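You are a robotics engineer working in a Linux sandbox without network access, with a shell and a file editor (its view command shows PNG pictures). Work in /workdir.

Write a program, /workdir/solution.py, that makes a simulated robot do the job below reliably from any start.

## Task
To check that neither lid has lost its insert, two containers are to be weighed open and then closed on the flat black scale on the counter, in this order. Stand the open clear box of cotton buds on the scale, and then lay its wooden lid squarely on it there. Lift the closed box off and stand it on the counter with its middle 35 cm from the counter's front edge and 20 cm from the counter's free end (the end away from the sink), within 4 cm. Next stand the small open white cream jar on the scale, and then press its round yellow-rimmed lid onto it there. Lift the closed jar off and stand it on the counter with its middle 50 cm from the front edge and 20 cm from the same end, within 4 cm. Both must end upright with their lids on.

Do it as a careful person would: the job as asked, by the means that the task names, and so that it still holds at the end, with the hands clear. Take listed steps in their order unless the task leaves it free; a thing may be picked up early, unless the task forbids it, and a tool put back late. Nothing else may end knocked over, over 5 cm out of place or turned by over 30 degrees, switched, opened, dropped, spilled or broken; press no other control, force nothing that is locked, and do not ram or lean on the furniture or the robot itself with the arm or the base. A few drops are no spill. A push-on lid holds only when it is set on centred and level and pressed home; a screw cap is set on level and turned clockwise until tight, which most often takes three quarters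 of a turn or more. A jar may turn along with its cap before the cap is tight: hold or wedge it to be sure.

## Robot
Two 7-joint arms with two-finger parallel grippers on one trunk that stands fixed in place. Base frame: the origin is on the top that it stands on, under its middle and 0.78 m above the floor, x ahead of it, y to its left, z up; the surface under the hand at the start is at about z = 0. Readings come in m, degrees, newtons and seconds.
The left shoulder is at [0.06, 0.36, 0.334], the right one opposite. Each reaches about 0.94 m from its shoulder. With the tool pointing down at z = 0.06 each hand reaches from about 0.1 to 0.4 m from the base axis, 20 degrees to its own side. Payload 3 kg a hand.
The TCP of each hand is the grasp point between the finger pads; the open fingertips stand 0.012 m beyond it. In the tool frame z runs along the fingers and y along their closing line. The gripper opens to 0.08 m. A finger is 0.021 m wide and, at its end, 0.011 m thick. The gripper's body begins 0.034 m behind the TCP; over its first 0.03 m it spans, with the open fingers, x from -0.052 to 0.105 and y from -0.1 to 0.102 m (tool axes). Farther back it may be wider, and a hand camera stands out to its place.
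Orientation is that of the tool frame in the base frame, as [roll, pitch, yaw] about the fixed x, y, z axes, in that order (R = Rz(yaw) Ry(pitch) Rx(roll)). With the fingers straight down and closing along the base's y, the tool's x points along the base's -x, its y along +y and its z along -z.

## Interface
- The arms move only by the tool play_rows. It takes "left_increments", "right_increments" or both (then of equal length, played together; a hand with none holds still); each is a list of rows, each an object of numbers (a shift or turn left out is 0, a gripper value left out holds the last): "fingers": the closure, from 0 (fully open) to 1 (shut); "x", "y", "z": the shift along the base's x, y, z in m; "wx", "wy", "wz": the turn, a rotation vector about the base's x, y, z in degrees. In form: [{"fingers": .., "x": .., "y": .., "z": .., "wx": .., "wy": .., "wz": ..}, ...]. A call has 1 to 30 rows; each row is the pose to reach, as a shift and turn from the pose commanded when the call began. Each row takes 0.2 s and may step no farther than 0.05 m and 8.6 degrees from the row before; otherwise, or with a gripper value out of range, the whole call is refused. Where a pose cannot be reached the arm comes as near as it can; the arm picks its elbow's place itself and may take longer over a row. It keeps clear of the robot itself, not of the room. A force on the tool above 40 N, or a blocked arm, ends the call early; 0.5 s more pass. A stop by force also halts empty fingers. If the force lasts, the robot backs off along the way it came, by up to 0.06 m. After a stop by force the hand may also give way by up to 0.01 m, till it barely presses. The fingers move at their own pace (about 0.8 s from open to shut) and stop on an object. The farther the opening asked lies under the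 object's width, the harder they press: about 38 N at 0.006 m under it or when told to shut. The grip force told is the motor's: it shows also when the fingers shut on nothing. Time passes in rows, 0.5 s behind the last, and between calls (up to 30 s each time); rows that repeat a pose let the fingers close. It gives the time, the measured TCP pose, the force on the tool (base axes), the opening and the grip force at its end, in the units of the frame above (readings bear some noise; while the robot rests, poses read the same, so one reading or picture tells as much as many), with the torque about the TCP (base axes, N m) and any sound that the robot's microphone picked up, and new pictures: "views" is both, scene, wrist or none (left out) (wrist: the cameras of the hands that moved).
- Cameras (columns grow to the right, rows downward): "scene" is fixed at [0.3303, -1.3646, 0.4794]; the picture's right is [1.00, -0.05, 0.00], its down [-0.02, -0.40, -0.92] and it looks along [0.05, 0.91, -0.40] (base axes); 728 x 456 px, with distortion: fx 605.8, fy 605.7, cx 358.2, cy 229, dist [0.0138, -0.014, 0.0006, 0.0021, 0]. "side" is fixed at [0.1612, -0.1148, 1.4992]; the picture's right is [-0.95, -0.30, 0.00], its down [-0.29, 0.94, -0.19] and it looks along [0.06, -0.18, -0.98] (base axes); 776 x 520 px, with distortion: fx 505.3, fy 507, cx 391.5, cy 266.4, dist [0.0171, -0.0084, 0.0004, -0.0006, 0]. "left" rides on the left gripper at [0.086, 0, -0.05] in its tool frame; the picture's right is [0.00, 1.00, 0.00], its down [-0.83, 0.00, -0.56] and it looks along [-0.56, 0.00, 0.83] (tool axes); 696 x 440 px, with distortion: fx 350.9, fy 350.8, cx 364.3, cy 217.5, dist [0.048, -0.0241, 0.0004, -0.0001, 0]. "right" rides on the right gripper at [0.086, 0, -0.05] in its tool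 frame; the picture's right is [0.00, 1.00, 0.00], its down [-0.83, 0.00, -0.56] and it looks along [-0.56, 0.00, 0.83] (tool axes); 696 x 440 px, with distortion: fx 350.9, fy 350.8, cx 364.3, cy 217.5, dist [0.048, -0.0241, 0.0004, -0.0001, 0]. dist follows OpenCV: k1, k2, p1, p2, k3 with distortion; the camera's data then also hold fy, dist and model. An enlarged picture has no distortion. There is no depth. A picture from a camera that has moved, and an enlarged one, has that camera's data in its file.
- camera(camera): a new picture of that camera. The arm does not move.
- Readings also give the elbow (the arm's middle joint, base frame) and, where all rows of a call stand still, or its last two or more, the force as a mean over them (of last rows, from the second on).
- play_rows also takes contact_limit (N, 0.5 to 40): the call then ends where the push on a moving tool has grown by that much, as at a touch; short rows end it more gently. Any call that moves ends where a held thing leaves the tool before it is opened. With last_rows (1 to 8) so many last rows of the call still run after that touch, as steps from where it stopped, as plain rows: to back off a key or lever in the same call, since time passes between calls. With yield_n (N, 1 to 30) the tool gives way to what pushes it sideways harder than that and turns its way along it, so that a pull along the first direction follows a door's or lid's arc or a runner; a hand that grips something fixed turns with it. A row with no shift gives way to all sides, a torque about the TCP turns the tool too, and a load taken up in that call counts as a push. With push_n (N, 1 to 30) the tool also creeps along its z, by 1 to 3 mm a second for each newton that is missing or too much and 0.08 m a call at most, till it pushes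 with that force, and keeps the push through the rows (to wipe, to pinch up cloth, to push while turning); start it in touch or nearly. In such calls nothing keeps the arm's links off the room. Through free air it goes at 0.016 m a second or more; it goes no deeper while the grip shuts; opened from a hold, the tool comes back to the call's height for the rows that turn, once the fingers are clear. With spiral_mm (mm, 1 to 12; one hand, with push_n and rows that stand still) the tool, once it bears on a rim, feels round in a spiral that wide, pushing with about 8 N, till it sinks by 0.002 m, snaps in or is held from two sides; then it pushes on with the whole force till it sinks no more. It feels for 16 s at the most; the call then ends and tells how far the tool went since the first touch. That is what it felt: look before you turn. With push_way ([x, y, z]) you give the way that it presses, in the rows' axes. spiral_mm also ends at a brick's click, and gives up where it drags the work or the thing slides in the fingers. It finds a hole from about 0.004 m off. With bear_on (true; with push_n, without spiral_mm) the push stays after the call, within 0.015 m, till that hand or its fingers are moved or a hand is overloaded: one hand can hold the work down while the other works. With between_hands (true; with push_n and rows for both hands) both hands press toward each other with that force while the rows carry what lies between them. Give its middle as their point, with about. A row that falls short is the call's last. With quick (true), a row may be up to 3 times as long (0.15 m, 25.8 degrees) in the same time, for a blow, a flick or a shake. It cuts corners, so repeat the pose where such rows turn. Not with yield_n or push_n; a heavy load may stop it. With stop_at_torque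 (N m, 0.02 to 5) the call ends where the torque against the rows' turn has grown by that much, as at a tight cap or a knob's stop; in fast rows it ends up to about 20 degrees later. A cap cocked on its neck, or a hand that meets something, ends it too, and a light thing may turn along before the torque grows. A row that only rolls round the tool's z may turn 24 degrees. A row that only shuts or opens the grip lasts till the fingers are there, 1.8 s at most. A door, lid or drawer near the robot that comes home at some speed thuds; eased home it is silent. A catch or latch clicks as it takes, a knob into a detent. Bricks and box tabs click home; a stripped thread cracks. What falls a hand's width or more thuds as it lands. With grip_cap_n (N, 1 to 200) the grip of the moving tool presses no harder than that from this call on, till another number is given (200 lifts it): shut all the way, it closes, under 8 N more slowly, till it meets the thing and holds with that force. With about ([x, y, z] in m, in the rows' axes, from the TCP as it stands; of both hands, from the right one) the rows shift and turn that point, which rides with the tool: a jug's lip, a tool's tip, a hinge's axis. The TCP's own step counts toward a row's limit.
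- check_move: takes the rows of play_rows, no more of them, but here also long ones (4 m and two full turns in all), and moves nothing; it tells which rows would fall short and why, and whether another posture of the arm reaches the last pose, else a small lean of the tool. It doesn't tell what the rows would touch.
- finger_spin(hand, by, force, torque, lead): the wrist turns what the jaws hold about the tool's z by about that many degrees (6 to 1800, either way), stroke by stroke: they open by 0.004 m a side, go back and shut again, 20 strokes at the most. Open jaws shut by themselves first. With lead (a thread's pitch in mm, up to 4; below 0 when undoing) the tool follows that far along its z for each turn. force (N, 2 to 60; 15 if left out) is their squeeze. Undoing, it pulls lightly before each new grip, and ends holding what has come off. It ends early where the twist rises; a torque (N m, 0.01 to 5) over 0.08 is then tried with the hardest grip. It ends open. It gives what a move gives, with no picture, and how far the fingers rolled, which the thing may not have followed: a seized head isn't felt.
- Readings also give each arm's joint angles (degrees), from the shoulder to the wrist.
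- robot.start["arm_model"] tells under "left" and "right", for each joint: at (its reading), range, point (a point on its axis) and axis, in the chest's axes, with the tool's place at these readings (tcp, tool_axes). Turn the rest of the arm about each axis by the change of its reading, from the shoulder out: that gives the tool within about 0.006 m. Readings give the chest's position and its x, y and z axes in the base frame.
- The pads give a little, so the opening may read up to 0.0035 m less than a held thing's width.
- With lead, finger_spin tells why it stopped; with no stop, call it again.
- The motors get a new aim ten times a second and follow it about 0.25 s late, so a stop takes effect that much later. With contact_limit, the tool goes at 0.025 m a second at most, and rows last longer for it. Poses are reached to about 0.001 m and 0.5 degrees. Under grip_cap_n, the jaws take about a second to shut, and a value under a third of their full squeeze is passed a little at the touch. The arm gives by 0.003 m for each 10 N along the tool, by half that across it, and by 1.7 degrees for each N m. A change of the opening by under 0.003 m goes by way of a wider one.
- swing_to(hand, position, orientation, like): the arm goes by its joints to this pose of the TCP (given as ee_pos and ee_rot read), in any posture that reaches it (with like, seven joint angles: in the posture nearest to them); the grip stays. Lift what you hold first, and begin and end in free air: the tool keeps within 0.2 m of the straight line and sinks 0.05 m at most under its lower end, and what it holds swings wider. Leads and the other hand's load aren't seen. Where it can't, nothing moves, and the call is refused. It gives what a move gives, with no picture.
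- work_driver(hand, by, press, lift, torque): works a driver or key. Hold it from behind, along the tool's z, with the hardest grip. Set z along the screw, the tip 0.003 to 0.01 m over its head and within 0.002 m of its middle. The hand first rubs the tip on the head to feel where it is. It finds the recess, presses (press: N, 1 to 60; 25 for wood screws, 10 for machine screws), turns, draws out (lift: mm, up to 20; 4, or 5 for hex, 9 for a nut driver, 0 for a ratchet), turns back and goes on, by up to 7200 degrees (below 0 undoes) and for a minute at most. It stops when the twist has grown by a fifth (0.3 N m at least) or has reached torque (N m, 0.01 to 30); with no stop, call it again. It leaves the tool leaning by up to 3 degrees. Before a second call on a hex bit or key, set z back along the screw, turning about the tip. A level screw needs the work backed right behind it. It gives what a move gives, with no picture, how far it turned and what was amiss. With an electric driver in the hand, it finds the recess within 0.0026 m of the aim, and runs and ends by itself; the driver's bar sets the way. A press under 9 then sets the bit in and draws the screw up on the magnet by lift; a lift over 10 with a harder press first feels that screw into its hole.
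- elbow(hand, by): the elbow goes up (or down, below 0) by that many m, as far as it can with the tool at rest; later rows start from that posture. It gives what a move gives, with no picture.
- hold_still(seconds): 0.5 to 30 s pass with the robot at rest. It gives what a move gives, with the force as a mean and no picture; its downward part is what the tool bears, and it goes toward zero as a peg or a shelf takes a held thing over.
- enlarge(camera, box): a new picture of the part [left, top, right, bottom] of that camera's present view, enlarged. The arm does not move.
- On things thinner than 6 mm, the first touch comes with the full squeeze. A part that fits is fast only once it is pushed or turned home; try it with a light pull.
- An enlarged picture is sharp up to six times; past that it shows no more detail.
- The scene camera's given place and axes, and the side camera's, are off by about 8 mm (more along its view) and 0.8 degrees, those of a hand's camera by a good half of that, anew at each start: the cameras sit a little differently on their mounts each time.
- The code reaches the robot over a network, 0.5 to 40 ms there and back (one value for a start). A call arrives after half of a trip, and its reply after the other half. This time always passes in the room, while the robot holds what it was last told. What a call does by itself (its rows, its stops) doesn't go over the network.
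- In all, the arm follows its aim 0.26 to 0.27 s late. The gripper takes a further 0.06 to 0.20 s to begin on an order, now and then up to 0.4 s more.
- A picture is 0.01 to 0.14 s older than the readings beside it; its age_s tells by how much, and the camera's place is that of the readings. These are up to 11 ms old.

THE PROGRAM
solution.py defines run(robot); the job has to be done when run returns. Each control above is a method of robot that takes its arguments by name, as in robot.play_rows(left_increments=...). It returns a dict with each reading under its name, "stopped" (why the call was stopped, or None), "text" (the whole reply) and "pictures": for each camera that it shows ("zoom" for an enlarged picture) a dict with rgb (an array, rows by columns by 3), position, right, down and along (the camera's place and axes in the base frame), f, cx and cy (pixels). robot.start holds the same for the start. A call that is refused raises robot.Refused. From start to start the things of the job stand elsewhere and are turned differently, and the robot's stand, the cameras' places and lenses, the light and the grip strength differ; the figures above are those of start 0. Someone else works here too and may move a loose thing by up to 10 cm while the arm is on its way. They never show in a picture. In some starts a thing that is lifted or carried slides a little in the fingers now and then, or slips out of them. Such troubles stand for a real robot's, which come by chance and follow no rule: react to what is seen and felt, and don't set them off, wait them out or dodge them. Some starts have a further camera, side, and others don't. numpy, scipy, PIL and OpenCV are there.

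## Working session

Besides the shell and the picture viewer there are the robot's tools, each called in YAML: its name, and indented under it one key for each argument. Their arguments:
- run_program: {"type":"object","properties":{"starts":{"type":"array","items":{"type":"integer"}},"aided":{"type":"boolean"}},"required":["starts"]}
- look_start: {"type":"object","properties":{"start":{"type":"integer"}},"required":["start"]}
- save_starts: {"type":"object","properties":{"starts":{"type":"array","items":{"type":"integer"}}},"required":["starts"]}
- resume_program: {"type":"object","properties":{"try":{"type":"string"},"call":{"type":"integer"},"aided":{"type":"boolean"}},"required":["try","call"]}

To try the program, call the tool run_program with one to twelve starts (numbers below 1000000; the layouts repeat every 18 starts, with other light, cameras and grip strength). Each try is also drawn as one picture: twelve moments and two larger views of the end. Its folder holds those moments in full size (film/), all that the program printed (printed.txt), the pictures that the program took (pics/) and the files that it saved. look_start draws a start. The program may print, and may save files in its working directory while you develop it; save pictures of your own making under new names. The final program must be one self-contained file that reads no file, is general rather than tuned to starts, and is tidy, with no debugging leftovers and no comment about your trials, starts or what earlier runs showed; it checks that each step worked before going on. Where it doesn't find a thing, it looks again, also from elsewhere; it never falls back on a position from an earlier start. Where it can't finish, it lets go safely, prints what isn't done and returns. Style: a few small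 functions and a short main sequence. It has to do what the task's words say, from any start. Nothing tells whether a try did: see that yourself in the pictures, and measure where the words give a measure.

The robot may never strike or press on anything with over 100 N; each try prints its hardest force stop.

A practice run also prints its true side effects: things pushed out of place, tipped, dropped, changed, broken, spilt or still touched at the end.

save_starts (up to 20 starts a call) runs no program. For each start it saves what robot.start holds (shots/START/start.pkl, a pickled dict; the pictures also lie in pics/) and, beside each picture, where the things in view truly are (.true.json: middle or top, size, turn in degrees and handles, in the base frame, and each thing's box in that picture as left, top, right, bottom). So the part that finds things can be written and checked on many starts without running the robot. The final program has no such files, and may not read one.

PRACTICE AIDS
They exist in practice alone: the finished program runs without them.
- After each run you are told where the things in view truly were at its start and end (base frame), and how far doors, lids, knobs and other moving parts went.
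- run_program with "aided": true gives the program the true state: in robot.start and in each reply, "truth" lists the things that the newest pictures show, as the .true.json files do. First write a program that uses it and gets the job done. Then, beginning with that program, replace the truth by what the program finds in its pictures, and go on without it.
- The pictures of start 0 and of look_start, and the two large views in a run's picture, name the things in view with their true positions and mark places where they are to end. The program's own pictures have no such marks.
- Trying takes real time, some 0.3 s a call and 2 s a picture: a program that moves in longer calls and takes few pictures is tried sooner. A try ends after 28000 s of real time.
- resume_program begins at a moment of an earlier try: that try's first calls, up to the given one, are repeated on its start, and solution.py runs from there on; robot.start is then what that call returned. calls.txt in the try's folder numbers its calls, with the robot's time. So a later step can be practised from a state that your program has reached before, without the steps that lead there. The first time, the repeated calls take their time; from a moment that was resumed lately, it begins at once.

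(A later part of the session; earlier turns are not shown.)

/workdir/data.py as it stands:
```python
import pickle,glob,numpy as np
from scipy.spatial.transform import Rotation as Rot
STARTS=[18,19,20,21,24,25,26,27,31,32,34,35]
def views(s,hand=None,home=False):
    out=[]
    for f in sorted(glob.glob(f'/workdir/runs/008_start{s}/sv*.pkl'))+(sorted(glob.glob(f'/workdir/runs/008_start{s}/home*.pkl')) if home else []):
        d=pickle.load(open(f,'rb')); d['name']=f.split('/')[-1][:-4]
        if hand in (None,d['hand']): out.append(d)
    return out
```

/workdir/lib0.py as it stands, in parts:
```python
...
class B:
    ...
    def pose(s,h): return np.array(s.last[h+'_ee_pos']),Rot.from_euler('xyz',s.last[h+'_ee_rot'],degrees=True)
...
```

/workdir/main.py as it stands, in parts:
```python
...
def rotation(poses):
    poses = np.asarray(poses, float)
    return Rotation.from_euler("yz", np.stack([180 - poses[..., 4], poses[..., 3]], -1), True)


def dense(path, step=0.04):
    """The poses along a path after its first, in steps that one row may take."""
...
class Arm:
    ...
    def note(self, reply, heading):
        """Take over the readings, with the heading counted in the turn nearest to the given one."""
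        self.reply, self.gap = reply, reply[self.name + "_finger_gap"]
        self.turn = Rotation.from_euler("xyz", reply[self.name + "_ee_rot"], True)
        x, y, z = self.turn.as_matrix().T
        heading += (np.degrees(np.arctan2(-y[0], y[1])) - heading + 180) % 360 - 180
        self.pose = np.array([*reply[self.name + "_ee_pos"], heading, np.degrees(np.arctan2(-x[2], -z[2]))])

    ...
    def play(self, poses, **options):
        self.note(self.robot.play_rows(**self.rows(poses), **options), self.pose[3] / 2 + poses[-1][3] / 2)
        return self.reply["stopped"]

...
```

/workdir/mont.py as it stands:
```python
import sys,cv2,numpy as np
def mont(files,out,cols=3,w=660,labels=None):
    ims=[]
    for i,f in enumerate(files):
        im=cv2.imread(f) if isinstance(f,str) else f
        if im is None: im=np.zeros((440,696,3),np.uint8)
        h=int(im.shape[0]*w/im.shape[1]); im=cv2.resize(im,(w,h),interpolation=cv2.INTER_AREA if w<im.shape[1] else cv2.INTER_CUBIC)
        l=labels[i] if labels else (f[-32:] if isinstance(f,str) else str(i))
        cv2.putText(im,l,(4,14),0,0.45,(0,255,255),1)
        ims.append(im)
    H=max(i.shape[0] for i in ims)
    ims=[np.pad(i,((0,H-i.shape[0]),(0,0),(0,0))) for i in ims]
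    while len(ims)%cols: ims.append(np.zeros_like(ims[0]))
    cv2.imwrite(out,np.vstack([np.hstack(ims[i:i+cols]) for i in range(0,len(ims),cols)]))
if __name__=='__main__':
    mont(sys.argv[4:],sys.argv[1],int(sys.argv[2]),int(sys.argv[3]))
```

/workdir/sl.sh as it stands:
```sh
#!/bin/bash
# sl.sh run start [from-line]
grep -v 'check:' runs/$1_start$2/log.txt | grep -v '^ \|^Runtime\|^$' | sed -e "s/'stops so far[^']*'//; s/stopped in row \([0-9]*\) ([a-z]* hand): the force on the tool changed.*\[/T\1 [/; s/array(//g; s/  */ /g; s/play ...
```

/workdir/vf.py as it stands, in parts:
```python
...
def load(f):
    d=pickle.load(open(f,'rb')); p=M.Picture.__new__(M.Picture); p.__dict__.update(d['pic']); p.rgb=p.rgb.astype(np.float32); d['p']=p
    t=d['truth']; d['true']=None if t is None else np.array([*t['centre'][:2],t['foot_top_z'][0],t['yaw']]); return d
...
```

```bash
cd /workdir; ./sl.sh 010 39 | grep -v ' pr .* T[0-9]' | tail -48; sed -n 318,336p main.py
```

```text
[62|135s] fit 11 wooden lid [ 0.2974 -0.6656 0.1994 44.8002] share 0.71 err [0.4 1.4 0.4] yaw -0.2 tilt 0
[62|135s] detect box 1 1.12 [ 0.2834 -0.6839 0.024 42. ]
[62|135s] fit 12 box [ 0.2799 -0.6815 0.024 44.6 ] share 0.81 err [-1.1 2.5 0. ] yaw 0.6 tilt 0
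[68|144s] detect wooden lid 1 0.89 [ 0.2824 -0.6824 0.0597 42. ]
[68|144s] fit 13 wooden lid [ 0.2824 -0.6818 0.0608 44.8 ] share 1.00 err [0.4 1.2 0.8] yaw 0.8 tilt 0
[68|144s] fit 14 wooden lid [ 0.2826 -0.6815 0.0597 44.8 ] share 0.97 err [ 0.6 1.5 -0.3] yaw 0.8 tilt 0
[72|151s] set_aside box
[74|151s] plan 10 ('right', [ 0.2539, -0.71 , 0.0425, -135.2 , -50. ]), 'via', [0., 0.]), 'lift', 0.02, [0., 0.]), 'end', [ 0.2539, -0.9623, 0.0185, -150. , -50. ]))
[75|158s] detect wooden lid 1 0.91 [ 0.2806 -0.6835 0.0597 42. ]
[75|158s] fit 15 wooden lid [ 0.2815 -0.683 0.0601 44.6 ] share 1.00 err [-0.5 -0. 0.1] yaw 0.6 tilt 0
[75|158s] fit 16 wooden lid [ 0.2816 -0.6829 0.0597 44.6 ] share 1.00 err [-0.4 0.1 -0.3] yaw 0.6 tilt 0
[77|162s] pr right [0.2522, -0.7136, 0.0401] F [-0.4, -0.1, 0.2] gap 0.0799 
[79|165s] grip right 1 0.0699 19.4 [ 0.2532 -0.71 0.0437 -135.5397 -50.1015]
[84|175s] detect wooden lid 1 0.97 [ 0.289 -0.944 0.0357 30. ]
[84|175s] fit 17 wooden lid [ 0.2895 -0.9434 0.035 30.3 ] share 1.00 err [-0.5 0.6 -1. ] yaw 0.3 tilt 0
[84|175s] fit 18 wooden lid [ 0.2892 -0.9436 0.0357 30.3 ] share 1.00 err [-0.8 0.4 -0.3] yaw 0.3 tilt 0
[90|186s] stand_on_scale jar
[92|186s] plan 13 ('right', [ 0.113, -0.222, 0.036, 75. , -45. ]), 'via', [0., 0.]), 'lift', 0.13, [0., 0.]), 'end', [ 0.279, -0.684, 0.06 , 15. , -45. ]))
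[93|192s] detect jar 1 0.15 [ 0.213 -0.266 0. 0. ]
[93|192s] TROUBLE the jar is not where it was expected
[115|229s] detect box 12 0.41 [ -0.058 -0.0545 0.012 -90. ]
[115|229s] survey [-0.058 -1.142] wall 0.71 {'sca': [0.278, -0.684, 0.0, 0.0], 'box': None, 'woo': [0.294, -0.936, 0.036, 30.0], 'jar': [0.052, -0.174, 0.0, 0.0], 'yel': [0.512, -0.754, 0.0, 0.0]} [No
[115|229s] stand_on_scale jar
[117|229s] plan 16 ('right', [ 0.052, -0.174, 0.036, 60. , -35. ]), 'via', [0., 0.]), 'lift', 0.13, [ 0.15, -0.06]), 'end', [ 0.278, -0.684, 0.06 , 45. , -35. ]))
[118|254s] detect jar 1 0.73 [ 0.048 -0.178 0. 0. ]
[118|254s] fit 19 cream [ 0.0488 -0.175 0. 0. ] share 0.69 err [-0.2 2. 0. ] yaw 31.0 tilt 0
[120|258s] pr right [0.048, -0.175, 0.035] F [-0.3, 0.4, -0.4] gap 0.0799 
[122|261s] grip right 1 0.0628 19.9 [ 0.0494 -0.1738 0.0364 59.8431 -34.7 ]
[128|278s] detect jar 1 0.80 [ 0.276 -0.684 0.024 0. ]
[128|278s] fit 20 jar [ 0.276 -0.685 0.024 0. ] share 1.00 err [0. 2. 0.] yaw 46.0 tilt 0
[132|284s] put_lid_on jar
[134|284s] plan 19 ('right', [ 0.512 , -0.754 , 0.0145, -30. , 0. ]), 'via', [0., 0.]), 'lift', 0.042, [0., 0.]), 'end', [ 0.2977, -0.6975, 0.2225, -30. , 0. ]))
[135|289s] detect jar 1 0.81 [ 0.278 -0.687 0.024 0. ]
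[135|289s] fit 21 jar [ 0.277 -0.6865 0.024 0. ] share 0.73 err [1. 0.5 0. ] yaw 46.0 tilt 0
[136|294s] detect yellow lid 1 0.89 [ 0.508 -0.758 0. 0. ]
[136|294s] fit 22 yellow lid [ 0.5135 -0.7614 -0.0045 0. ] share 0.95 err [ 3.5 -1.4 -4.5] yaw 0.0 tilt 0
[136|294s] fit 23 yellow lid [ 0.5118 -0.7599 0. 0. ] share 0.25 err [1.8 0.1 0. ] yaw 0.0 tilt 0
[138|298s] pr right [0.5111, -0.7594, 0.014] F [-1.2, -0.8, -0.4] gap 0.0801 
[140|301s] grip right 1 0.0708 20.2 [ 0.5126 -0.7591 0.0145 -30.001 0.3 ]
[141|304s] fit 24 yellow lid [ 0.2996 -0.6987 0.2064 -29.9 ] share 0.72 err [ 2.6 -1.7 -2.6] yaw -30.9 tilt 0
[141|304s] detect jar 1 0.88 [ 0.277 -0.6865 0.024 0. ]
[141|304s] fit 25 jar [ 0.2774 -0.6863 0.024 0. ] share 1.00 err [1.4 0.7 0. ] yaw 46.0 tilt 0
[145|310s] pr right [0.2758, -0.6875, 0.0819] F [0.0, 0.4, 11.1] gap 0.0708 
[149|315s] pr right [0.278, -0.6878, 0.0818] F [-1.2, 1.1, 9.7] gap 0.0708 
[154|321s] pr right [0.274, -0.687, 0.0817] F [0.5, 1.6, 10.2] gap 0.0708 
[162|331s] TROUBLE the yellow lid does not go on
[162|331s] CRASH Traceback (most recent call last):
[162|331s] end
        """Take over the readings, with the heading counted in the turn nearest to the given one."""
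        self.reply, self.gap = reply, reply[self.name + "_finger_gap"]
        self.turn = Rotation.from_euler("xyz", reply[self.name + "_ee_rot"], True)
        x, y, z = self.turn.as_matrix().T
        heading += (np.degrees(np.arctan2(-y[0], y[1])) - heading + 180) % 360 - 180
        self.pose = np.array([*reply[self.name + "_ee_pos"], heading, np.degrees(np.arctan2(-x[2], -z[2]))])

    def rows(self, poses):
        rows, last = [], np.zeros(3)
        for pose in poses:
            turn = (rotation(pose) * self.turn.inv()).as_rotvec(degrees=True)
            last = min(turn, turn * (1 - 360 / max(np.linalg.norm(turn), 1)), key=lambda t: np.linalg.norm(t - last))
            rows.append(dict(zip(("x", "y", "z", "wx", "wy", "wz"), map(float, (*(pose - self.pose)[:3], *last)))))
        return {self.name + "_increments": rows}

    def reaches(self, path):
        return "short" not in self.robot.check_move(**self.rows(path))["text"]

    def play(self, poses, **options):
```

```bash
cd /workdir; sed -n '156,170p' runs/010_start37/calls.txt | cut -c1-300; ls runs/010_start37/film; ls runs/010_start37/pics | grep png | tail -32 | tr '\n' ' '; sed -n 305,318p main.py
```

```text
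156 204.2 s check_move
157 210.0 s play_rows
158 217.5 s play_rows
159 218.9 s play_rows
160 222.6 s play_rows
161 223.7 s play_rows
162 225.3 s play_rows
163 226.6 s play_rows
164 228.4 s play_rows
165 229.1 s check_move
166 229.1 s check_move
167 236.2 s play_rows
168 241.7 s play_rows
169 246.5 s swing_to
170 247.7 s play_rows
00_0s.png
01_18s.png
02_35s.png
03_51s.png
04_93s.png
05_109s.png
06_130s.png
07_155s.png
08_185s.png
09_223s.png
10_263s.png
11_293s.png
038_right.png 044_left.png 056_left.png 068_left.png 069_left.png 076_left.png 083_left.png 093_right.png 104_right.png 183_right.png 197_left.png 200_right.png 202_left.png 203_left.png 204_left.png 205_left.png 206_left.png 207_left.png 209_left.png 210_left.png 211_left.png 212_left.png 213_left.png 214_left.png 217_right.png 218_right.png 219_right.png 220_right.png 221_right.png 222_right.png 223_right.png 224_right.png     block((-0.048, 0.048), (-0.048, 0.048), (-0.25, -0.11)),
])


class Arm:
    def __init__(self, robot, name):
        self.robot, self.name, self.side = robot, name, 1 if name == "left" else -1
        self.shoulder = np.add(robot.start["chest position"], robot.start["arm_model"][name]["point"][0])
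        self.home = np.array([0.33, 0.38 * self.side, 0.48, 0, -34])
        self.white = self.shift = self.posture = self.origin = None
        self.note(robot.start, 0)

    def note(self, reply, heading):
        """Take over the readings, with the heading counted in the turn nearest to the given one."""
```

View /workdir/runs/010_start37/film.png

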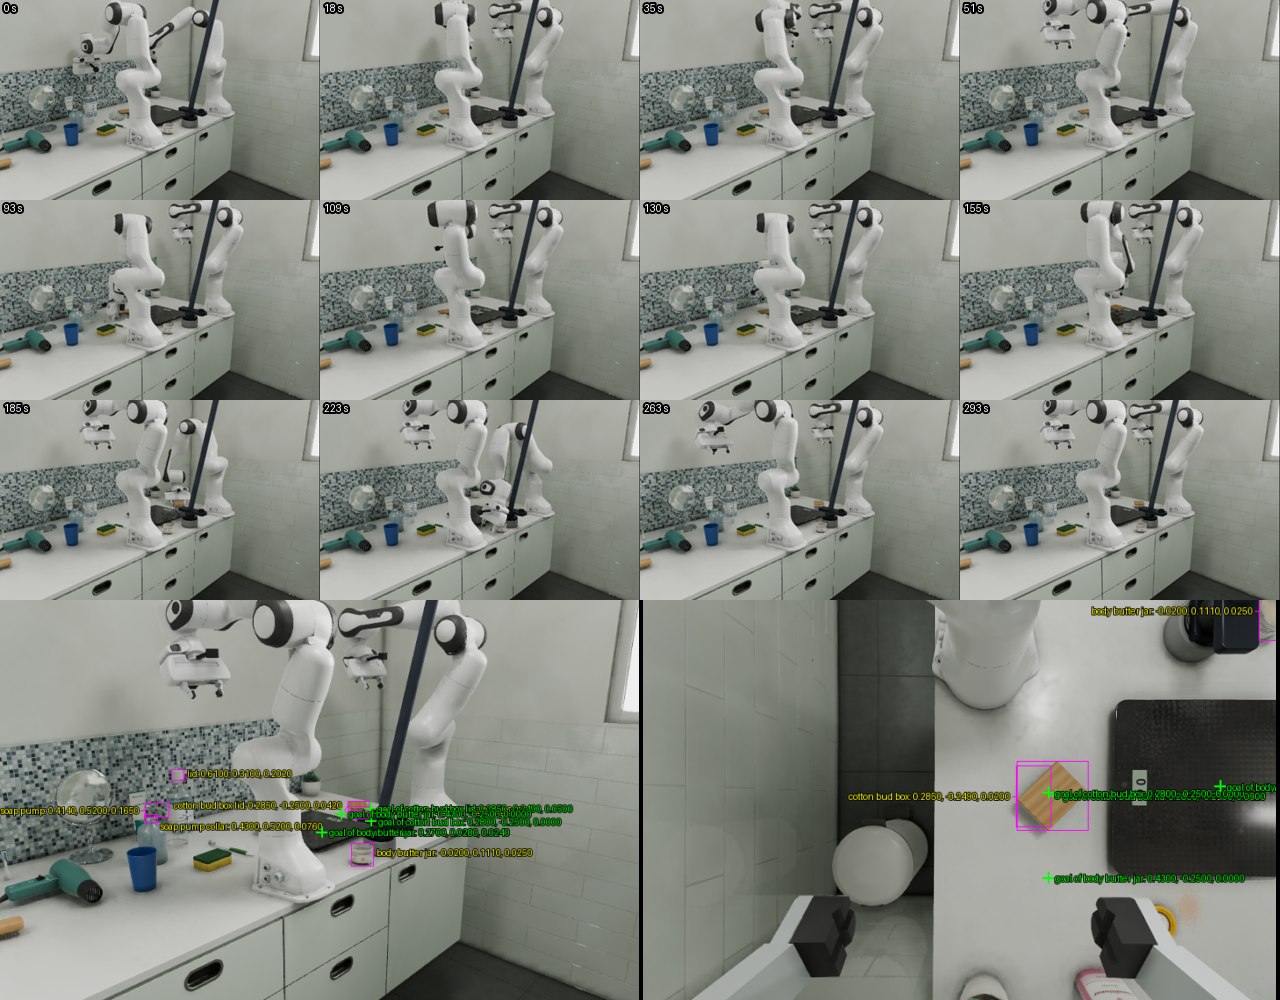

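```bash
cd /workdir; python -c "
from PIL import Image
a=Image.open('runs/010_start37/film/09_223s.png'); b=Image.open('runs/010_start37/film/10_263s.png'); c=Image.open('runs/010_start37/film/08_185s.png'); print(a.size)
w,h=a.size
box=(int(w*.38),int(h*.35),int(w*.72),int(h*.75))
ims=[i.crop(box).resize((500,370),Image.LANCZOS) for i in (c,a,b)]
d=Image.open('runs/010_start37/pics/183_right.png').resize((585,370))
m=Image.new('RGB',(1085,740))
m.paste(ims[0],(0,0)); m.paste(ims[1],(0,370)); m.paste(ims[2],(500,370)); m.paste(d,(500,0)); m.save('v/m.png')"
```

```text
(640, 400)
```

View /workdir/v/m.png

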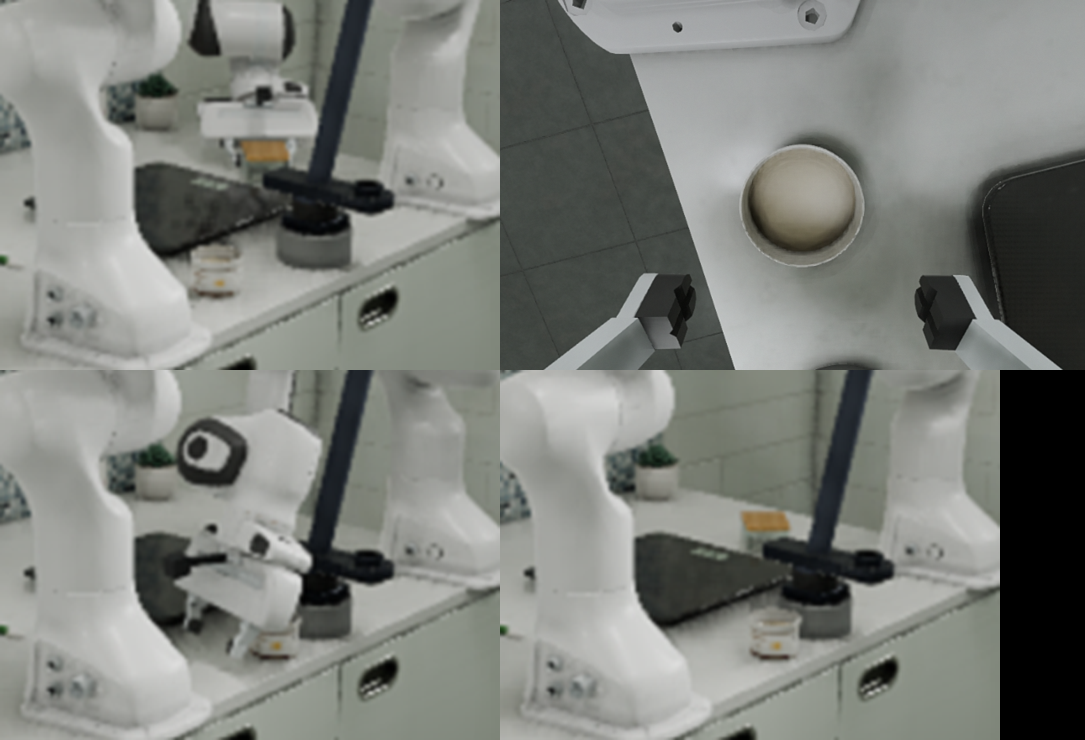

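```bash
cd /workdir; grep 'check:' runs/010_start37/log.txt | sed 's/[0-9.]\+/N/g' | sort | uniq -c | sort -rn | head -8 | cut -c1-300; python - <<'EOF'
import pickle
s=pickle.load(open('shots/1/start.pkl','rb'))
print(s['arm_model']['left'])
EOF
cat t8.py | head -40
```

```text
     11       check: right hand would fall short: row N, N, N, N (row N: the arm would meet the other arm; short by N m and N degrees; no clear posture reaches the last pose from here)
      7       check: right hand would fall short: row N, N, N, N (row N: the arm would meet the other arm; short by N m and N degrees; another posture of the arm reaches the last pose)
      6       check: right hand would fall short: row N, N, N, N (row N: the arm would meet the other arm; short by N m and N degrees; no clear posture reaches the last pose from here; it does with the tool turned by [N, N, N] degrees a
      5       check: right hand would fall short: row N, N (row N: the arm would meet the robot's body; short by N m and N degrees; no clear posture reaches the last pose from here; it does with the tool turned by [N, N, N] degrees about 
      4       check: right hand would fall short: row N, N, N, N (row N: the arm would meet the other arm; short by N m and N degrees; no clear posture reaches the last pose from here; it does with the tool turned by [N, N, N] degrees abo
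      4       check: right hand would fall short: row N, N, N, N (row N: the arm would meet the other arm; short by N m and N degrees; no clear posture reaches the last pose from here; it does with the tool turned by [N, N, N] degrees ab
      4       check: right hand would fall short: row N, N (row N: the arm would meet the robot's body; short by N m and N degrees; no clear posture reaches the last pose from here)
      4       check: right hand would fall short: row N, N (row N: the arm would meet the robot's body; short by N m and N degrees; another posture of the arm reaches the last pose)
{'at': [4.34, 4.98, 3.27, 122.69, -0.36, 52.33, 7.82], 'range': [[-164.0, 164.0], [-99.0, 99.0], [-164.0, 164.0], [6.0, 174.0], [-164.0, 164.0], [-33.0, 179.0], [-209.0, 119.0]], 'point': [[0.06, 0.36, 0.0], [0.06, 0.36, 0.0], [0.0874, 0.3579, 0.3148], [0.1688, 0.347, 0.3077], [0.52, 0.2993, 0.1384], [0.52, 0.2993, 0.1384], [0.6072, 0.2874, 0.0314]], 'axis': [[0.0, 0.0, -1.0], [0.0757, 0.9971, 0.0], [-0.0866, 0.0066, -0.9962], [0.1322, 0.9912, -0.005], [-0.7843, 0.1077, 0.611], [0.136, 0.9907, 0.0], [-0.0001, 0.0, 1.0]], 'slides': [False, False, False, False, False, False, False], 'tcp': [0.6072, 0.2874, -0.0686], 'tool_axes': [[-1.0, 0.0, -0.0001], [0.0, 1.0, 0.0], [0.0001, 0.0, -1.0]]}
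from t7 import *
for s in map(int,sys.argv[1:]):
    base=s+18 if s+18 in STARTS else {-0.04:19,-0.09:20,0.01:19}[layout(s)[1]]
    job=pickle.load(open(f'v/job{base}.pkl','rb')); job.robot=Mock(s); T,ys=layout(s)
    for a in job.arms: a.robot=job.robot
    if base!=s+18:
        for k,n in (('box','cotton bud box'),('wooden lid','cotton bud box lid'),('jar','body butter jar')): job.places[k]=np.array([*T[n]['centre'][:2],0,T[n]['yaw']])
    print('==',s)
    def show(n,p,t):
        if p is None: print('  ',n,None); return
        arm,way,g,c=p; print('  ',n,arm.name,g,'via',(way[-2]-way[-1])[:2],'lift',round(c[0][2]-g[2],3),(c[1]-c[0])[:2],'end',c[-1][3:],round(time.time()-t,1))
    for pair in PAIRS:
        name=pair.container; body=KINDS[name].body; room=job.room(name); target=job.places['scale']+[0,0,SCALE_TOP,0]; t=time.time()
        if body.b:
            def later(yaw):
                ways = job.options(room, body, pair.grip, np.append(target[:3], yaw), job.goal(pair))
                return ways[0][0] if ways else 99
            target[3] = min(range(-90, 90, 15), key=later)
        show(name,job.plan(room,body,GRIPS[name],job.places[name],target),t); job.places[name]=target; t=time.time()
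        show(pair.lid,job.plan(job.room(pair.lid),KINDS[pair.lid].body,GRIPS[pair.lid],job.places[pair.lid],target+[0,0,pair.seat,0],True),t)
        job.places[name]=None; t=time.time()
        show('closed',job.plan(job.room(pair.lid),KINDS[pair.lid].body._replace(z=pair.seat+.011),pair.grip,target,job.goal(pair)),t)
        job.places[pair.lid]=np.nan_to_num(job.goal(pair)+[0,0,pair.seat,0])
```

```bash
cd /workdir; cp main.py main_v1.py; cat main.py > solution.py; cat >> solution.py <<'EOF'

def run(robot):
    np.set_printoptions(precision=2, suppress=True, linewidth=200)
    log = open('log.txt', 'w')
    arm = Arm(robot, 'right')
    aim = arm.pose.copy()
    def show(tag):
        e = arm.pose - aim
        roll = np.degrees(np.arcsin(arm.turn.as_matrix()[2, 1]))
        print(tag, f"{arm.reply['t']:.1f}", e[:3] * 1e3, e[3:], f'roll {roll:.2f}', arm.reply['right_contact_force'], file=log, flush=True)
    def move(pose, step=0.04, pad=2, **o):
        nonlocal aim
        poses = dense([aim, pose] + [pose] * pad, step)
        meas, mt = arm.pose, arm.turn
        arm.pose, arm.turn = aim, rotation(aim)
        arm.play(poses, **o)
        if arm.reply['stopped']: print(arm.reply['text'][:900], file=log); aim = arm.pose.copy()
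        else: aim = pose.copy()
        show('move')
    def hold(n=3):
        for _ in range(n):
            arm.note(robot.hold_still(seconds=0.5), aim[3]); show('   hold')
    move(np.array([0.33, -0.38, 0.4, 0, -34])); hold()
    move(np.array([0.28, -0.59, 0.2, 60, 0])); hold()
    move(np.array([0.28, -0.59, 0.1, 60, 0])); hold()
    for d in (0.002, -0.002, 0.001):
        move(np.array([0.28 + d, -0.59, 0.1, 60, 0]), pad=0); hold(1)
    move(np.array([0.28, -0.59, 0.07, 60, 0]), step=0.005, pad=0, contact_limit=4); hold(2)
    move(np.array([0.28, -0.59, 0.03, 60, 0]), step=0.005, pad=0, contact_limit=4); hold(2)
    move(np.array([0.28, -0.59, 0.03, 60, 0]), step=0.005, pad=0, contact_limit=4); hold(2)
    move(np.array([0.28, -0.59, 0.1, 60, 0])); hold(2)
    move(np.array([0.4, -0.4, 0.3, -100, -50])); hold()
    move(np.array([0.26, -0.62, 0.1, -118, -50])); hold()
    move(np.array([0.4, -0.4, 0.3, 0, 0]), step=0.02); hold()
    move(np.array([0.3, -0.6, 0.15, 60, 0]), step=0.02); hold()
EOF
```

```text
(no output)
```

run_program:
  starts: [36]
  aided: true

```text
start 36: the program ran to its end; ended at 65 s after 46 calls; force stops 0; side effects: none; picture: runs/011_start36/film.png
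truly, at the start (base frame, m): cotton bud box middle [0.472, -0.376, 0.02], turned -174.0 degrees; bathroom scale pan top [0.27, -0.572, 0.024], turned 0.0 degrees; cotton bud box lid middle [0.625, -0.608, 0.006], turned -57.0 degrees; bathroom counter top [0.32, -0.215, 0.0], turned 0.0 degrees; body butter jar middle [0.138, -0.136, 0.025], turned 95.0 degrees; tilting mirror glass middle [0.6, 0.03, 0.19], turned to 0.0 degrees (shut 0.0, open 40.0); soap pump middle [0.414, -0.08, 0.165], slid to -0.0 (shut 0.0, open 0.016); soap pump collar middle [0.43, -0.08, 0.076], turned 0.0 degrees; soap dispenser middle [0.43, -0.08, 0.068], turned 0.0 degrees; cotton bud middle [0.474, -0.402, 0.006], turned -175.0 degrees; cotton bud middle [0.476, -0.396, 0.006], turned -175.0 degrees; cotton bud middle [0.472, -0.391, 0.006], turned -174.0 degrees; cotton bud middle [0.473, -0.385, 0.006], turned -174.0 degrees; cotton bud middle [0.474, -0.379, 0.006], turned -174.0 degrees; cotton bud middle [0.47, -0.373, 0.006], turned -175.0 degrees; cotton bud middle [0.471, -0.367, 0.006], turned -175.0 degrees
truly, at the end (base frame, m): cotton bud box middle [0.472, -0.376, 0.02], turned -174.0 degrees; bathroom scale pan top [0.27, -0.572, 0.024], turned 0.0 degrees; cotton bud box lid middle [0.625, -0.608, 0.006], turned -57.0 degrees; bathroom counter top [0.32, -0.215, 0.0], turned 0.0 degrees; body butter jar middle [0.138, -0.136, 0.025], turned 95.0 degrees; bathroom scale middle [0.27, -0.59, 0.012], turned 0.0 degrees; tilting mirror glass middle [0.6, 0.03, 0.19], turned to 0.0 degrees (shut 0.0, open 40.0); soap pump middle [0.414, -0.08, 0.165], slid to -0.0 (shut 0.0, open 0.016); soap pump collar middle [0.43, -0.08, 0.076], turned 0.0 degrees; soap dispenser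 middle [0.43, -0.08, 0.068], turned 0.0 degrees; lid middle [0.51, -0.66, 0.005], turned 0.0 degrees; stand mirror middle [0.6, 0.03, 0.097], turned 0.0 degrees; cotton bud middle [0.474, -0.402, 0.006], turned -175.0 degrees; cotton bud middle [0.476, -0.396, 0.006], turned -175.0 degrees; cotton bud middle [0.472, -0.391, 0.006], turned -174.0 degrees; cotton bud middle [0.473, -0.385, 0.006], turned -174.0 degrees
truly, parts that move: tilting mirror glass turns from 0 (shut) to 40 (open) degrees: 0 at the start, 0 to 0 on the way, 0 at the end; soap pump slides from 0 (shut) to 16 (open) mm: -0 at the start, -0 to -0 on the way, -0 at the end; hair dryer switch slides from 0 (shut) to 12 (open) mm: -0 at the start, -0 to -0 on the way, -0 at the end
```

```bash
cd /workdir; cat runs/011_start36/log.txt | cut -c1-220
```

```text
move 2.2 [ 1.4 -0.1 -2.5] [-0.16  0.1 ] roll 0.08 [-1.2, 0.3, 0.3]
   hold 3.2 [ 1.4 -0.1 -2.5] [-0.16  0.1 ] roll 0.08 [-0.3, 0.1, -0.1]
   hold 4.2 [ 1.4 -0.1 -2.5] [-0.16  0.1 ] roll 0.08 [-0.3, 0.4, 0.6]
   hold 5.3 [ 1.4 -0.1 -2.5] [-0.16  0.1 ] roll 0.08 [0.2, 0.1, -0.4]
move 8.2 [1.4 0.3 0.7] [-0.1 -0. ] roll -0.20 [0.4, 0.4, 0.3]
   hold 9.2 [1.4 0.3 0.6] [-0.1 -0. ] roll -0.20 [0.0, -0.4, 1.4]
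   hold 10.2 [1.4 0.3 0.7] [-0.1 -0. ] roll -0.20 [0.3, 0.0, -0.3]
   hold 11.2 [1.4 0.3 0.6] [-0.1 -0. ] roll -0.20 [0.1, -0.5, -0.1]
move 12.8 [-2.2  1.6 -1. ] [-0.1  0.1] roll -0.00 [0.4, -0.2, -0.3]
   hold 13.8 [-2.   1.7 -1. ] [-0.1  0.1] roll -0.00 [0.7, 0.0, 0.0]
   hold 14.8 [-2.   1.7 -1. ] [-0.1  0.1] roll -0.00 [0.0, 0.0, -0.3]
   hold 15.8 [-2.   1.7 -1. ] [-0.1  0.1] roll -0.00 [-0.4, -0.9, 0.2]
move 16.6 [-1.7  1.  -1. ] [-0.1  0.1] roll -0.00 [0.1, 0.1, -0.5]
   hold 17.6 [-1.8  1.1 -1.1] [-0.1  0.1] roll -0.00 [-1.1, -0.2, -0.3]
move 18.3 [-1.3  0.7  0. ] [-0.1  0.1] roll -0.00 [0.1, 0.4, 0.3]
   hold 19.3 [-1.3  0.7 -0.1] [-0.1  0.1] roll -0.00 [0.1, 1.1, 0.4]
move 20.1 [-1.1  0.8  0. ] [-0.1  0.1] roll -0.00 [-0.2, 0.4, -0.4]
   hold 21.1 [-1.2  0.8  0. ] [-0.1  0.1] roll -0.00 [0.2, -0.2, 0.5]
move 23.0 [-0.6 -1.   0.4] [-0.1  0.2] roll -0.00 [-0.1, 0.2, -0.3]
   hold 24.0 [-0.5 -1.   0.3] [-0.1  0.1] roll -0.00 [-0.4, -1.1, 0.3]
   hold 25.0 [-0.5 -1.   0.3] [-0.1  0.1] roll -0.00 [0.1, -0.9, -0.3]
t: 27.5
left_ee_pos: [0.4852, -0.0058, 0.2898]
left_ee_rot: [-180.0, 0.0, 180.0]
left_contact_force: [-0.5, 0.1, 0.0]
left_ft_torque: [0.01, 0.02, 0.0]
left_finger_gap: 0.0798
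left_finger_force: 0.1
left_joint angles: [36.5, 4.7, 4.3, 119.2, -0.4, 56.1, 41.0]
left_elbow: [0.142, 0.2898, 0.6435]
right_ee_pos: [0.2803, -0.5893, 0.0362]
right_ee_rot: [-180.0, 0.1, -120.1]
right_contact_force: [0.1, -0.3, 0.0]
right_ft_torque: [-0.02, -0.06, 0.01]
right_finger_gap: 0.0801
right_finger_force: 0.0
right_joint angles: [-21.7, 13.4, -12.1, 164.3, 48.4, 3.9, -141.7]
right_elbow: [0.1933, -0.4328, 0.6227]
right joints allow a turn about the tool's z of: [280.0, -150.0]
chest position: [0.0001, 0.0, 0.334]
chest axes: [[1.0, 0.0, 0.0], [0.0, 1.0, 0.0], [0.0, 0.0, 1.0]]
stopped in row 9 (right hand): the force on the tool changed by as much as was asked; the commanded pose now lies on the row's line
move 27.5 [0. 0. 0.] [0. 0.] roll -0.00 [0.1, -0.3, 0.0]
   hold 28.5 [-0.2  0.1  0. ] [0. 0.] roll -0.00 [0.5, -0.3, 1.2]
   hold 29.5 [-0.2  0.1  0. ] [0. 0.] roll -0.00 [-0.3, -0.3, 0.5]
t: 30.4
left_ee_pos: [0.4852, -0.0058, 0.2897]
left_ee_rot: [-180.0, 0.0, 180.0]
left_contact_force: [0.1, -0.4, 1.3]
left_ft_torque: [0.01, 0.01, -0.01]
left_finger_gap: 0.0798
left_finger_force: 0.1
left_joint angles: [36.5, 4.7, 4.3, 119.2, -0.4, 56.1, 41.0]
left_elbow: [0.142, 0.2898, 0.6435]
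right_ee_pos: [0.2804, -0.5898, 0.0361]
right_ee_rot: [-180.0, 0.1, -120.1]
right_contact_force: [0.9, 0.4, -0.4]
right_ft_torque: [0.02, 0.07, -0.05]
right_finger_gap: 0.0801
right_finger_force: 0.0
right_joint angles: [-21.7, 13.4, -12.3, 164.3, 48.2, 3.9, -141.6]
right_elbow: [0.1933, -0.4328, 0.6227]
right joints allow a turn about the tool's z of: [280.0, -150.0]
chest position: [0.0001, 0.0, 0.334]
chest axes: [[1.0, 0.0, 0.0], [0.0, 1.0, 0.0], [0.0, 0.0, 1.0]]
stopped in row 2 (right hand): the force on the tool changed by as much as was asked; the commanded pose now lies on the row's lin
move 30.4 [0. 0. 0.] [0. 0.] roll -0.00 [0.9, 0.4, -0.4]
   hold 31.4 [-0.1 -0.2  0. ] [0. 0.] roll -0.00 [0.5, 0.6, -0.3]
   hold 32.4 [-0.1 -0.2  0. ] [0. 0.] roll -0.00 [-0.2, -0.3, 0.9]
move 34.1 [-0.3  1.2 -0.9] [ 0.3 -0.2] roll 0.20 [-0.1, -0.6, 0.3]
   hold 35.1 [-0.3  1.1 -0.9] [ 0.3 -0.2] roll 0.20 [0.2, -0.1, 0.0]
   hold 36.1 [-0.3  1.1 -0.9] [ 0.3 -0.2] roll 0.20 [0.6, -1.0, -0.4]
move 41.8 [-0.9 -0.7  0.1] [ 0.22 -0.2 ] roll 0.06 [0.4, -0.1, 0.1]
   hold 42.8 [-0.9 -0.7  0.1] [ 0.22 -0.2 ] roll 0.06 [-0.1, 0.4, -0.1]
   hold 43.8 [-0.9 -0.7  0.1] [ 0.32 -0.2 ] roll 0.06 [-0.3, 1.0, 0.0]
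   hold 44.9 [-0.9 -0.7  0.1] [ 0.32 -0.2 ] roll 0.06 [-0.3, 0.6, 0.0]
move 47.6 [ 0.5 -0.6 -0.9] [ 0.02 -0.3 ] roll 0.06 [-0.2, -0.4, 0.2]
   hold 48.6 [ 0.6 -0.5 -0.8] [-0.05 -0.3 ] roll 0.13 [0.9, 0.1, 0.4]
   hold 49.6 [ 0.6 -0.5 -0.8] [ 0.02 -0.3 ] roll 0.06 [-0.8, -0.1, -0.2]
   hold 50.6 [ 0.6 -0.5 -0.8] [ 0.02 -0.3 ] roll 0.06 [0.3, 0.3, 0.3]
move 55.4 [ 0.3 -1.2  0.2] [ 0.2 -0. ] roll 0.10 [-0.7, 0.4, -0.6]
   hold 56.4 [ 0.2 -1.2  0.2] [ 0.2 -0. ] roll 0.10 [-0.5, 0.1, -0.2]
   hold 57.4 [ 0.2 -1.2  0.2] [ 0.2 -0. ] roll 0.10 [-0.7, -0.9, 0.2]
   hold 58.4 [ 0.2 -1.2  0.2] [ 0.2 -0. ] roll 0.10 [1.2, -0.6, 0.1]
move 62.1 [-0.2 -0.9  0.7] [ 0.2 -0.2] roll 0.00 [-0.1, 0.3, 0.1]
   hold 63.1 [-0.2 -0.9  0.6] [ 0.1 -0.2] roll 0.00 [0.3, -1.5, 0.0]
   hold 64.2 [-0.2 -0.9  0.6] [ 0.1 -0.2] roll 0.00 [0.9, 0.5, 0.7]
   hold 65.2 [-0.2 -0.9  0.6] [ 0.1 -0.2] roll 0.00 [0.6, 1.0, -0.5]
```

```bash
cd /workdir; cat t7.py; python - <<'EOF'
import numpy as np, cv2
ims=[]
for r,k,ys in (('010_start37',1,0.008),('010_start37',2,0.008),('010_start23',1,-0.044),('010_start39',1,-0.684)):
    h=np.load(f'/workdir/runs/{r}/heights{k}.npy').astype(np.float32)
    y0=ys-0.7; j0=int((-0.3-y0)/0.005); 
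    sub=h[10:90, max(j0,0):j0+120]
    sub=np.pad(sub,((0,0),(0,120-sub.shape[1])))
    im=cv2.applyColorMap(np.uint8(np.clip(sub/0.16,0,1)*255),cv2.COLORMAP_JET); im=cv2.resize(im,None,fx=5,fy=5,interpolation=cv2.INTER_NEAREST)
    cv2.circle(im,(300,150),56,(255,255,255),1); cv2.circle(im,(411,130),32,(255,255,255),1)
    ims.append(im)
cv2.imwrite('/workdir/v/m.png',np.vstack([np.hstack(ims[:2]),np.hstack(ims[2:])]))
EOF
```

```text
import warnings,time,sys; warnings.simplefilter('ignore')
from data import *; from main import *; from lay import layout; from mont import mont
np.set_printoptions(precision=3,suppress=True,linewidth=200)
class Mock:
    def __init__(s,n): s.start=pickle.load(open(f'shots/{n%18}/start.pkl','rb'))
    def check_move(s,**k): return {'text':'ok'}
def make(s):
    job=Job(Mock(s)); T,ys=layout(s); strips=[]
    for arm in job.arms:
        V=views(s,arm.name)
        if V:
            S=[v['pic'] for v in V]; arm.white,arm.shift=counter_colour(S),mount_shift(S)
            strips+=[[Picture(v['pic'],arm.white,arm.shift) for v in V if v['name'][-3]==k] for k in '01']
    H=[pickle.load(open(f'runs/008_start{s}/home_{h}.pkl','rb'))['pic'] for h in ('left','right')]
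    job.places['scale']=detect('scale',[Picture(h,counter_colour([h]),np.zeros(3)) for h in H],(-0.1,0.8,-1.1,1.1),[0])
    sc=job.places['scale']; job.read_survey(strips); return job,T,ys,sc
if __name__=='__main__':
  ims=[]
  for s in STARTS:
    t=time.time(); job,T,ys,sc=make(s)
    tr={'scale':[0.27,ys],'yellow lid':[.51,ys-.07],'wooden lid':T['cotton bud box lid']['centre'],'box':T['cotton bud box']['centre'],'jar':T['body butter jar']['centre']}
    print(s,round(time.time()-t),'sc0',((sc[:2]-tr['scale'])*1e3).round(),'corner',(np.subtract(job.corner,[-.07,ys-.46])*1e3).round(),'wall',round(job.cells[(job.heights==1).all(1).argmax(),0,0],3),{k[:3]:(None if v is None else (*((v[:2]-tr[k][:2])*1e3).round().tolist(),float(v[2]))) for k,v in job.places.items()})
    ims.append(cv2.resize(cv2.applyColorMap((job.heights*900).clip(0,255).astype(np.uint8),cv2.COLORMAP_TURBO),None,fx=2,fy=2,interpolation=0))
    job.robot=None; pickle.dump(job,open(f'v/job{s}.pkl','wb'))
  mont(ims,'v/m.png',4,480)
```

View /workdir/v/m.png

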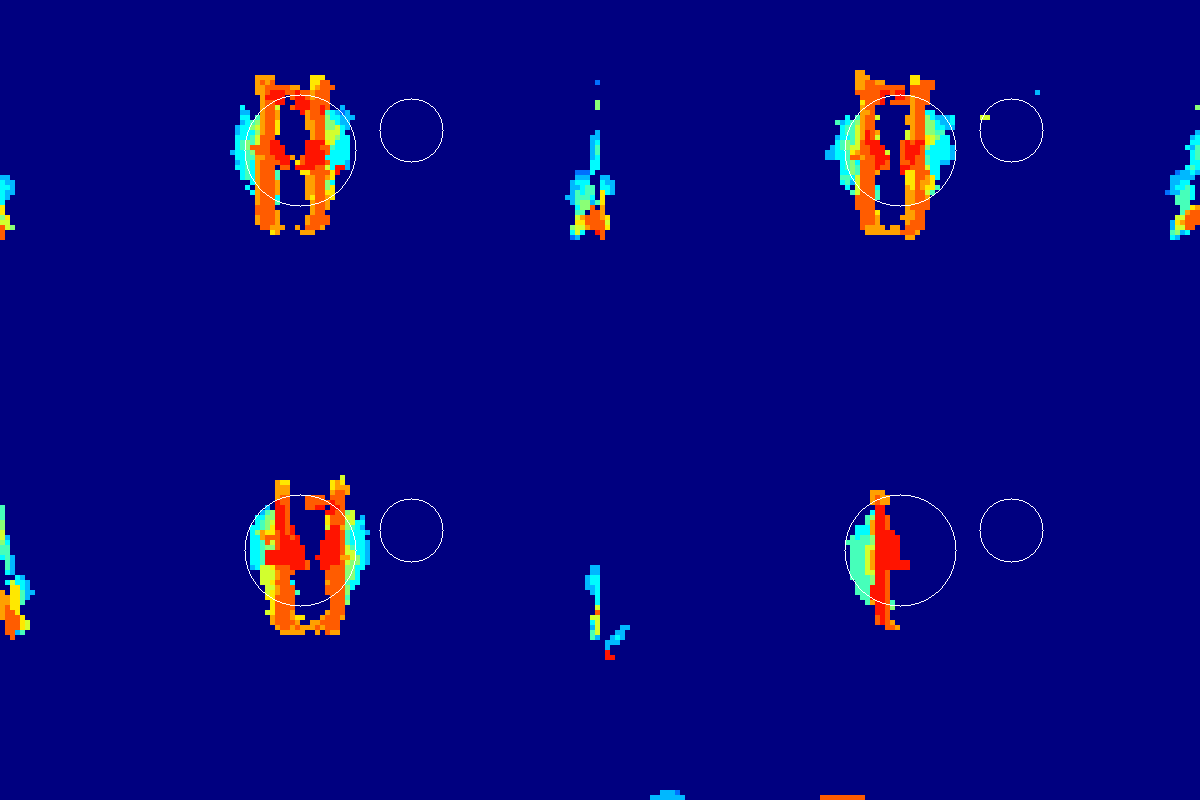

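```bash
cd /workdir; cat vf.py; grep -c snap runs/010_start39/log.txt; python vf.py 0.8 010:36:24 010:36:26 010:39:24 010:36:23 010:23:3 010:23:8
```

```text
import sys,pickle,cv2,numpy as np,importlib,warnings
warnings.simplefilter('ignore')
import main as M
from mont import mont
np.set_printoptions(precision=4,suppress=True,linewidth=200)
def load(f):
    d=pickle.load(open(f,'rb')); p=M.Picture.__new__(M.Picture); p.__dict__.update(d['pic']); p.rgb=p.rgb.astype(np.float32); d['p']=p
    t=d['truth']; d['true']=None if t is None else np.array([*t['centre'][:2],t['foot_top_z'][0],t['yaw']]); return d
def img(d,gain=170,gamma=1): return ((d['p'].rgb.clip(0,None)**gamma*gain).clip(0,255)[...,::-1]).astype(np.uint8).copy()
def draw(im,p,rings,place,col):
    P=M.Rotation.from_euler('z',place[3],True).apply(M.outline_points(rings))+place[:3]
    h=cv2.convexHull((p.project(P)*16).astype(np.int32)); cv2.polylines(im,[h],True,col,1,cv2.LINE_AA,4)
if __name__=='__main__':
    ims=[]
    for a in sys.argv[2:]:
        r,s,n=a.split(':'); d=load(f'runs/{r}_start{s}/fit{int(n):02d}.pkl'); ims.append(img(d,190,float(sys.argv[1])))
    mont(ims,'v/m.png',3 if len(ims)>4 else 2,660 if len(ims)>4 else 900,sys.argv[2:])
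1
```

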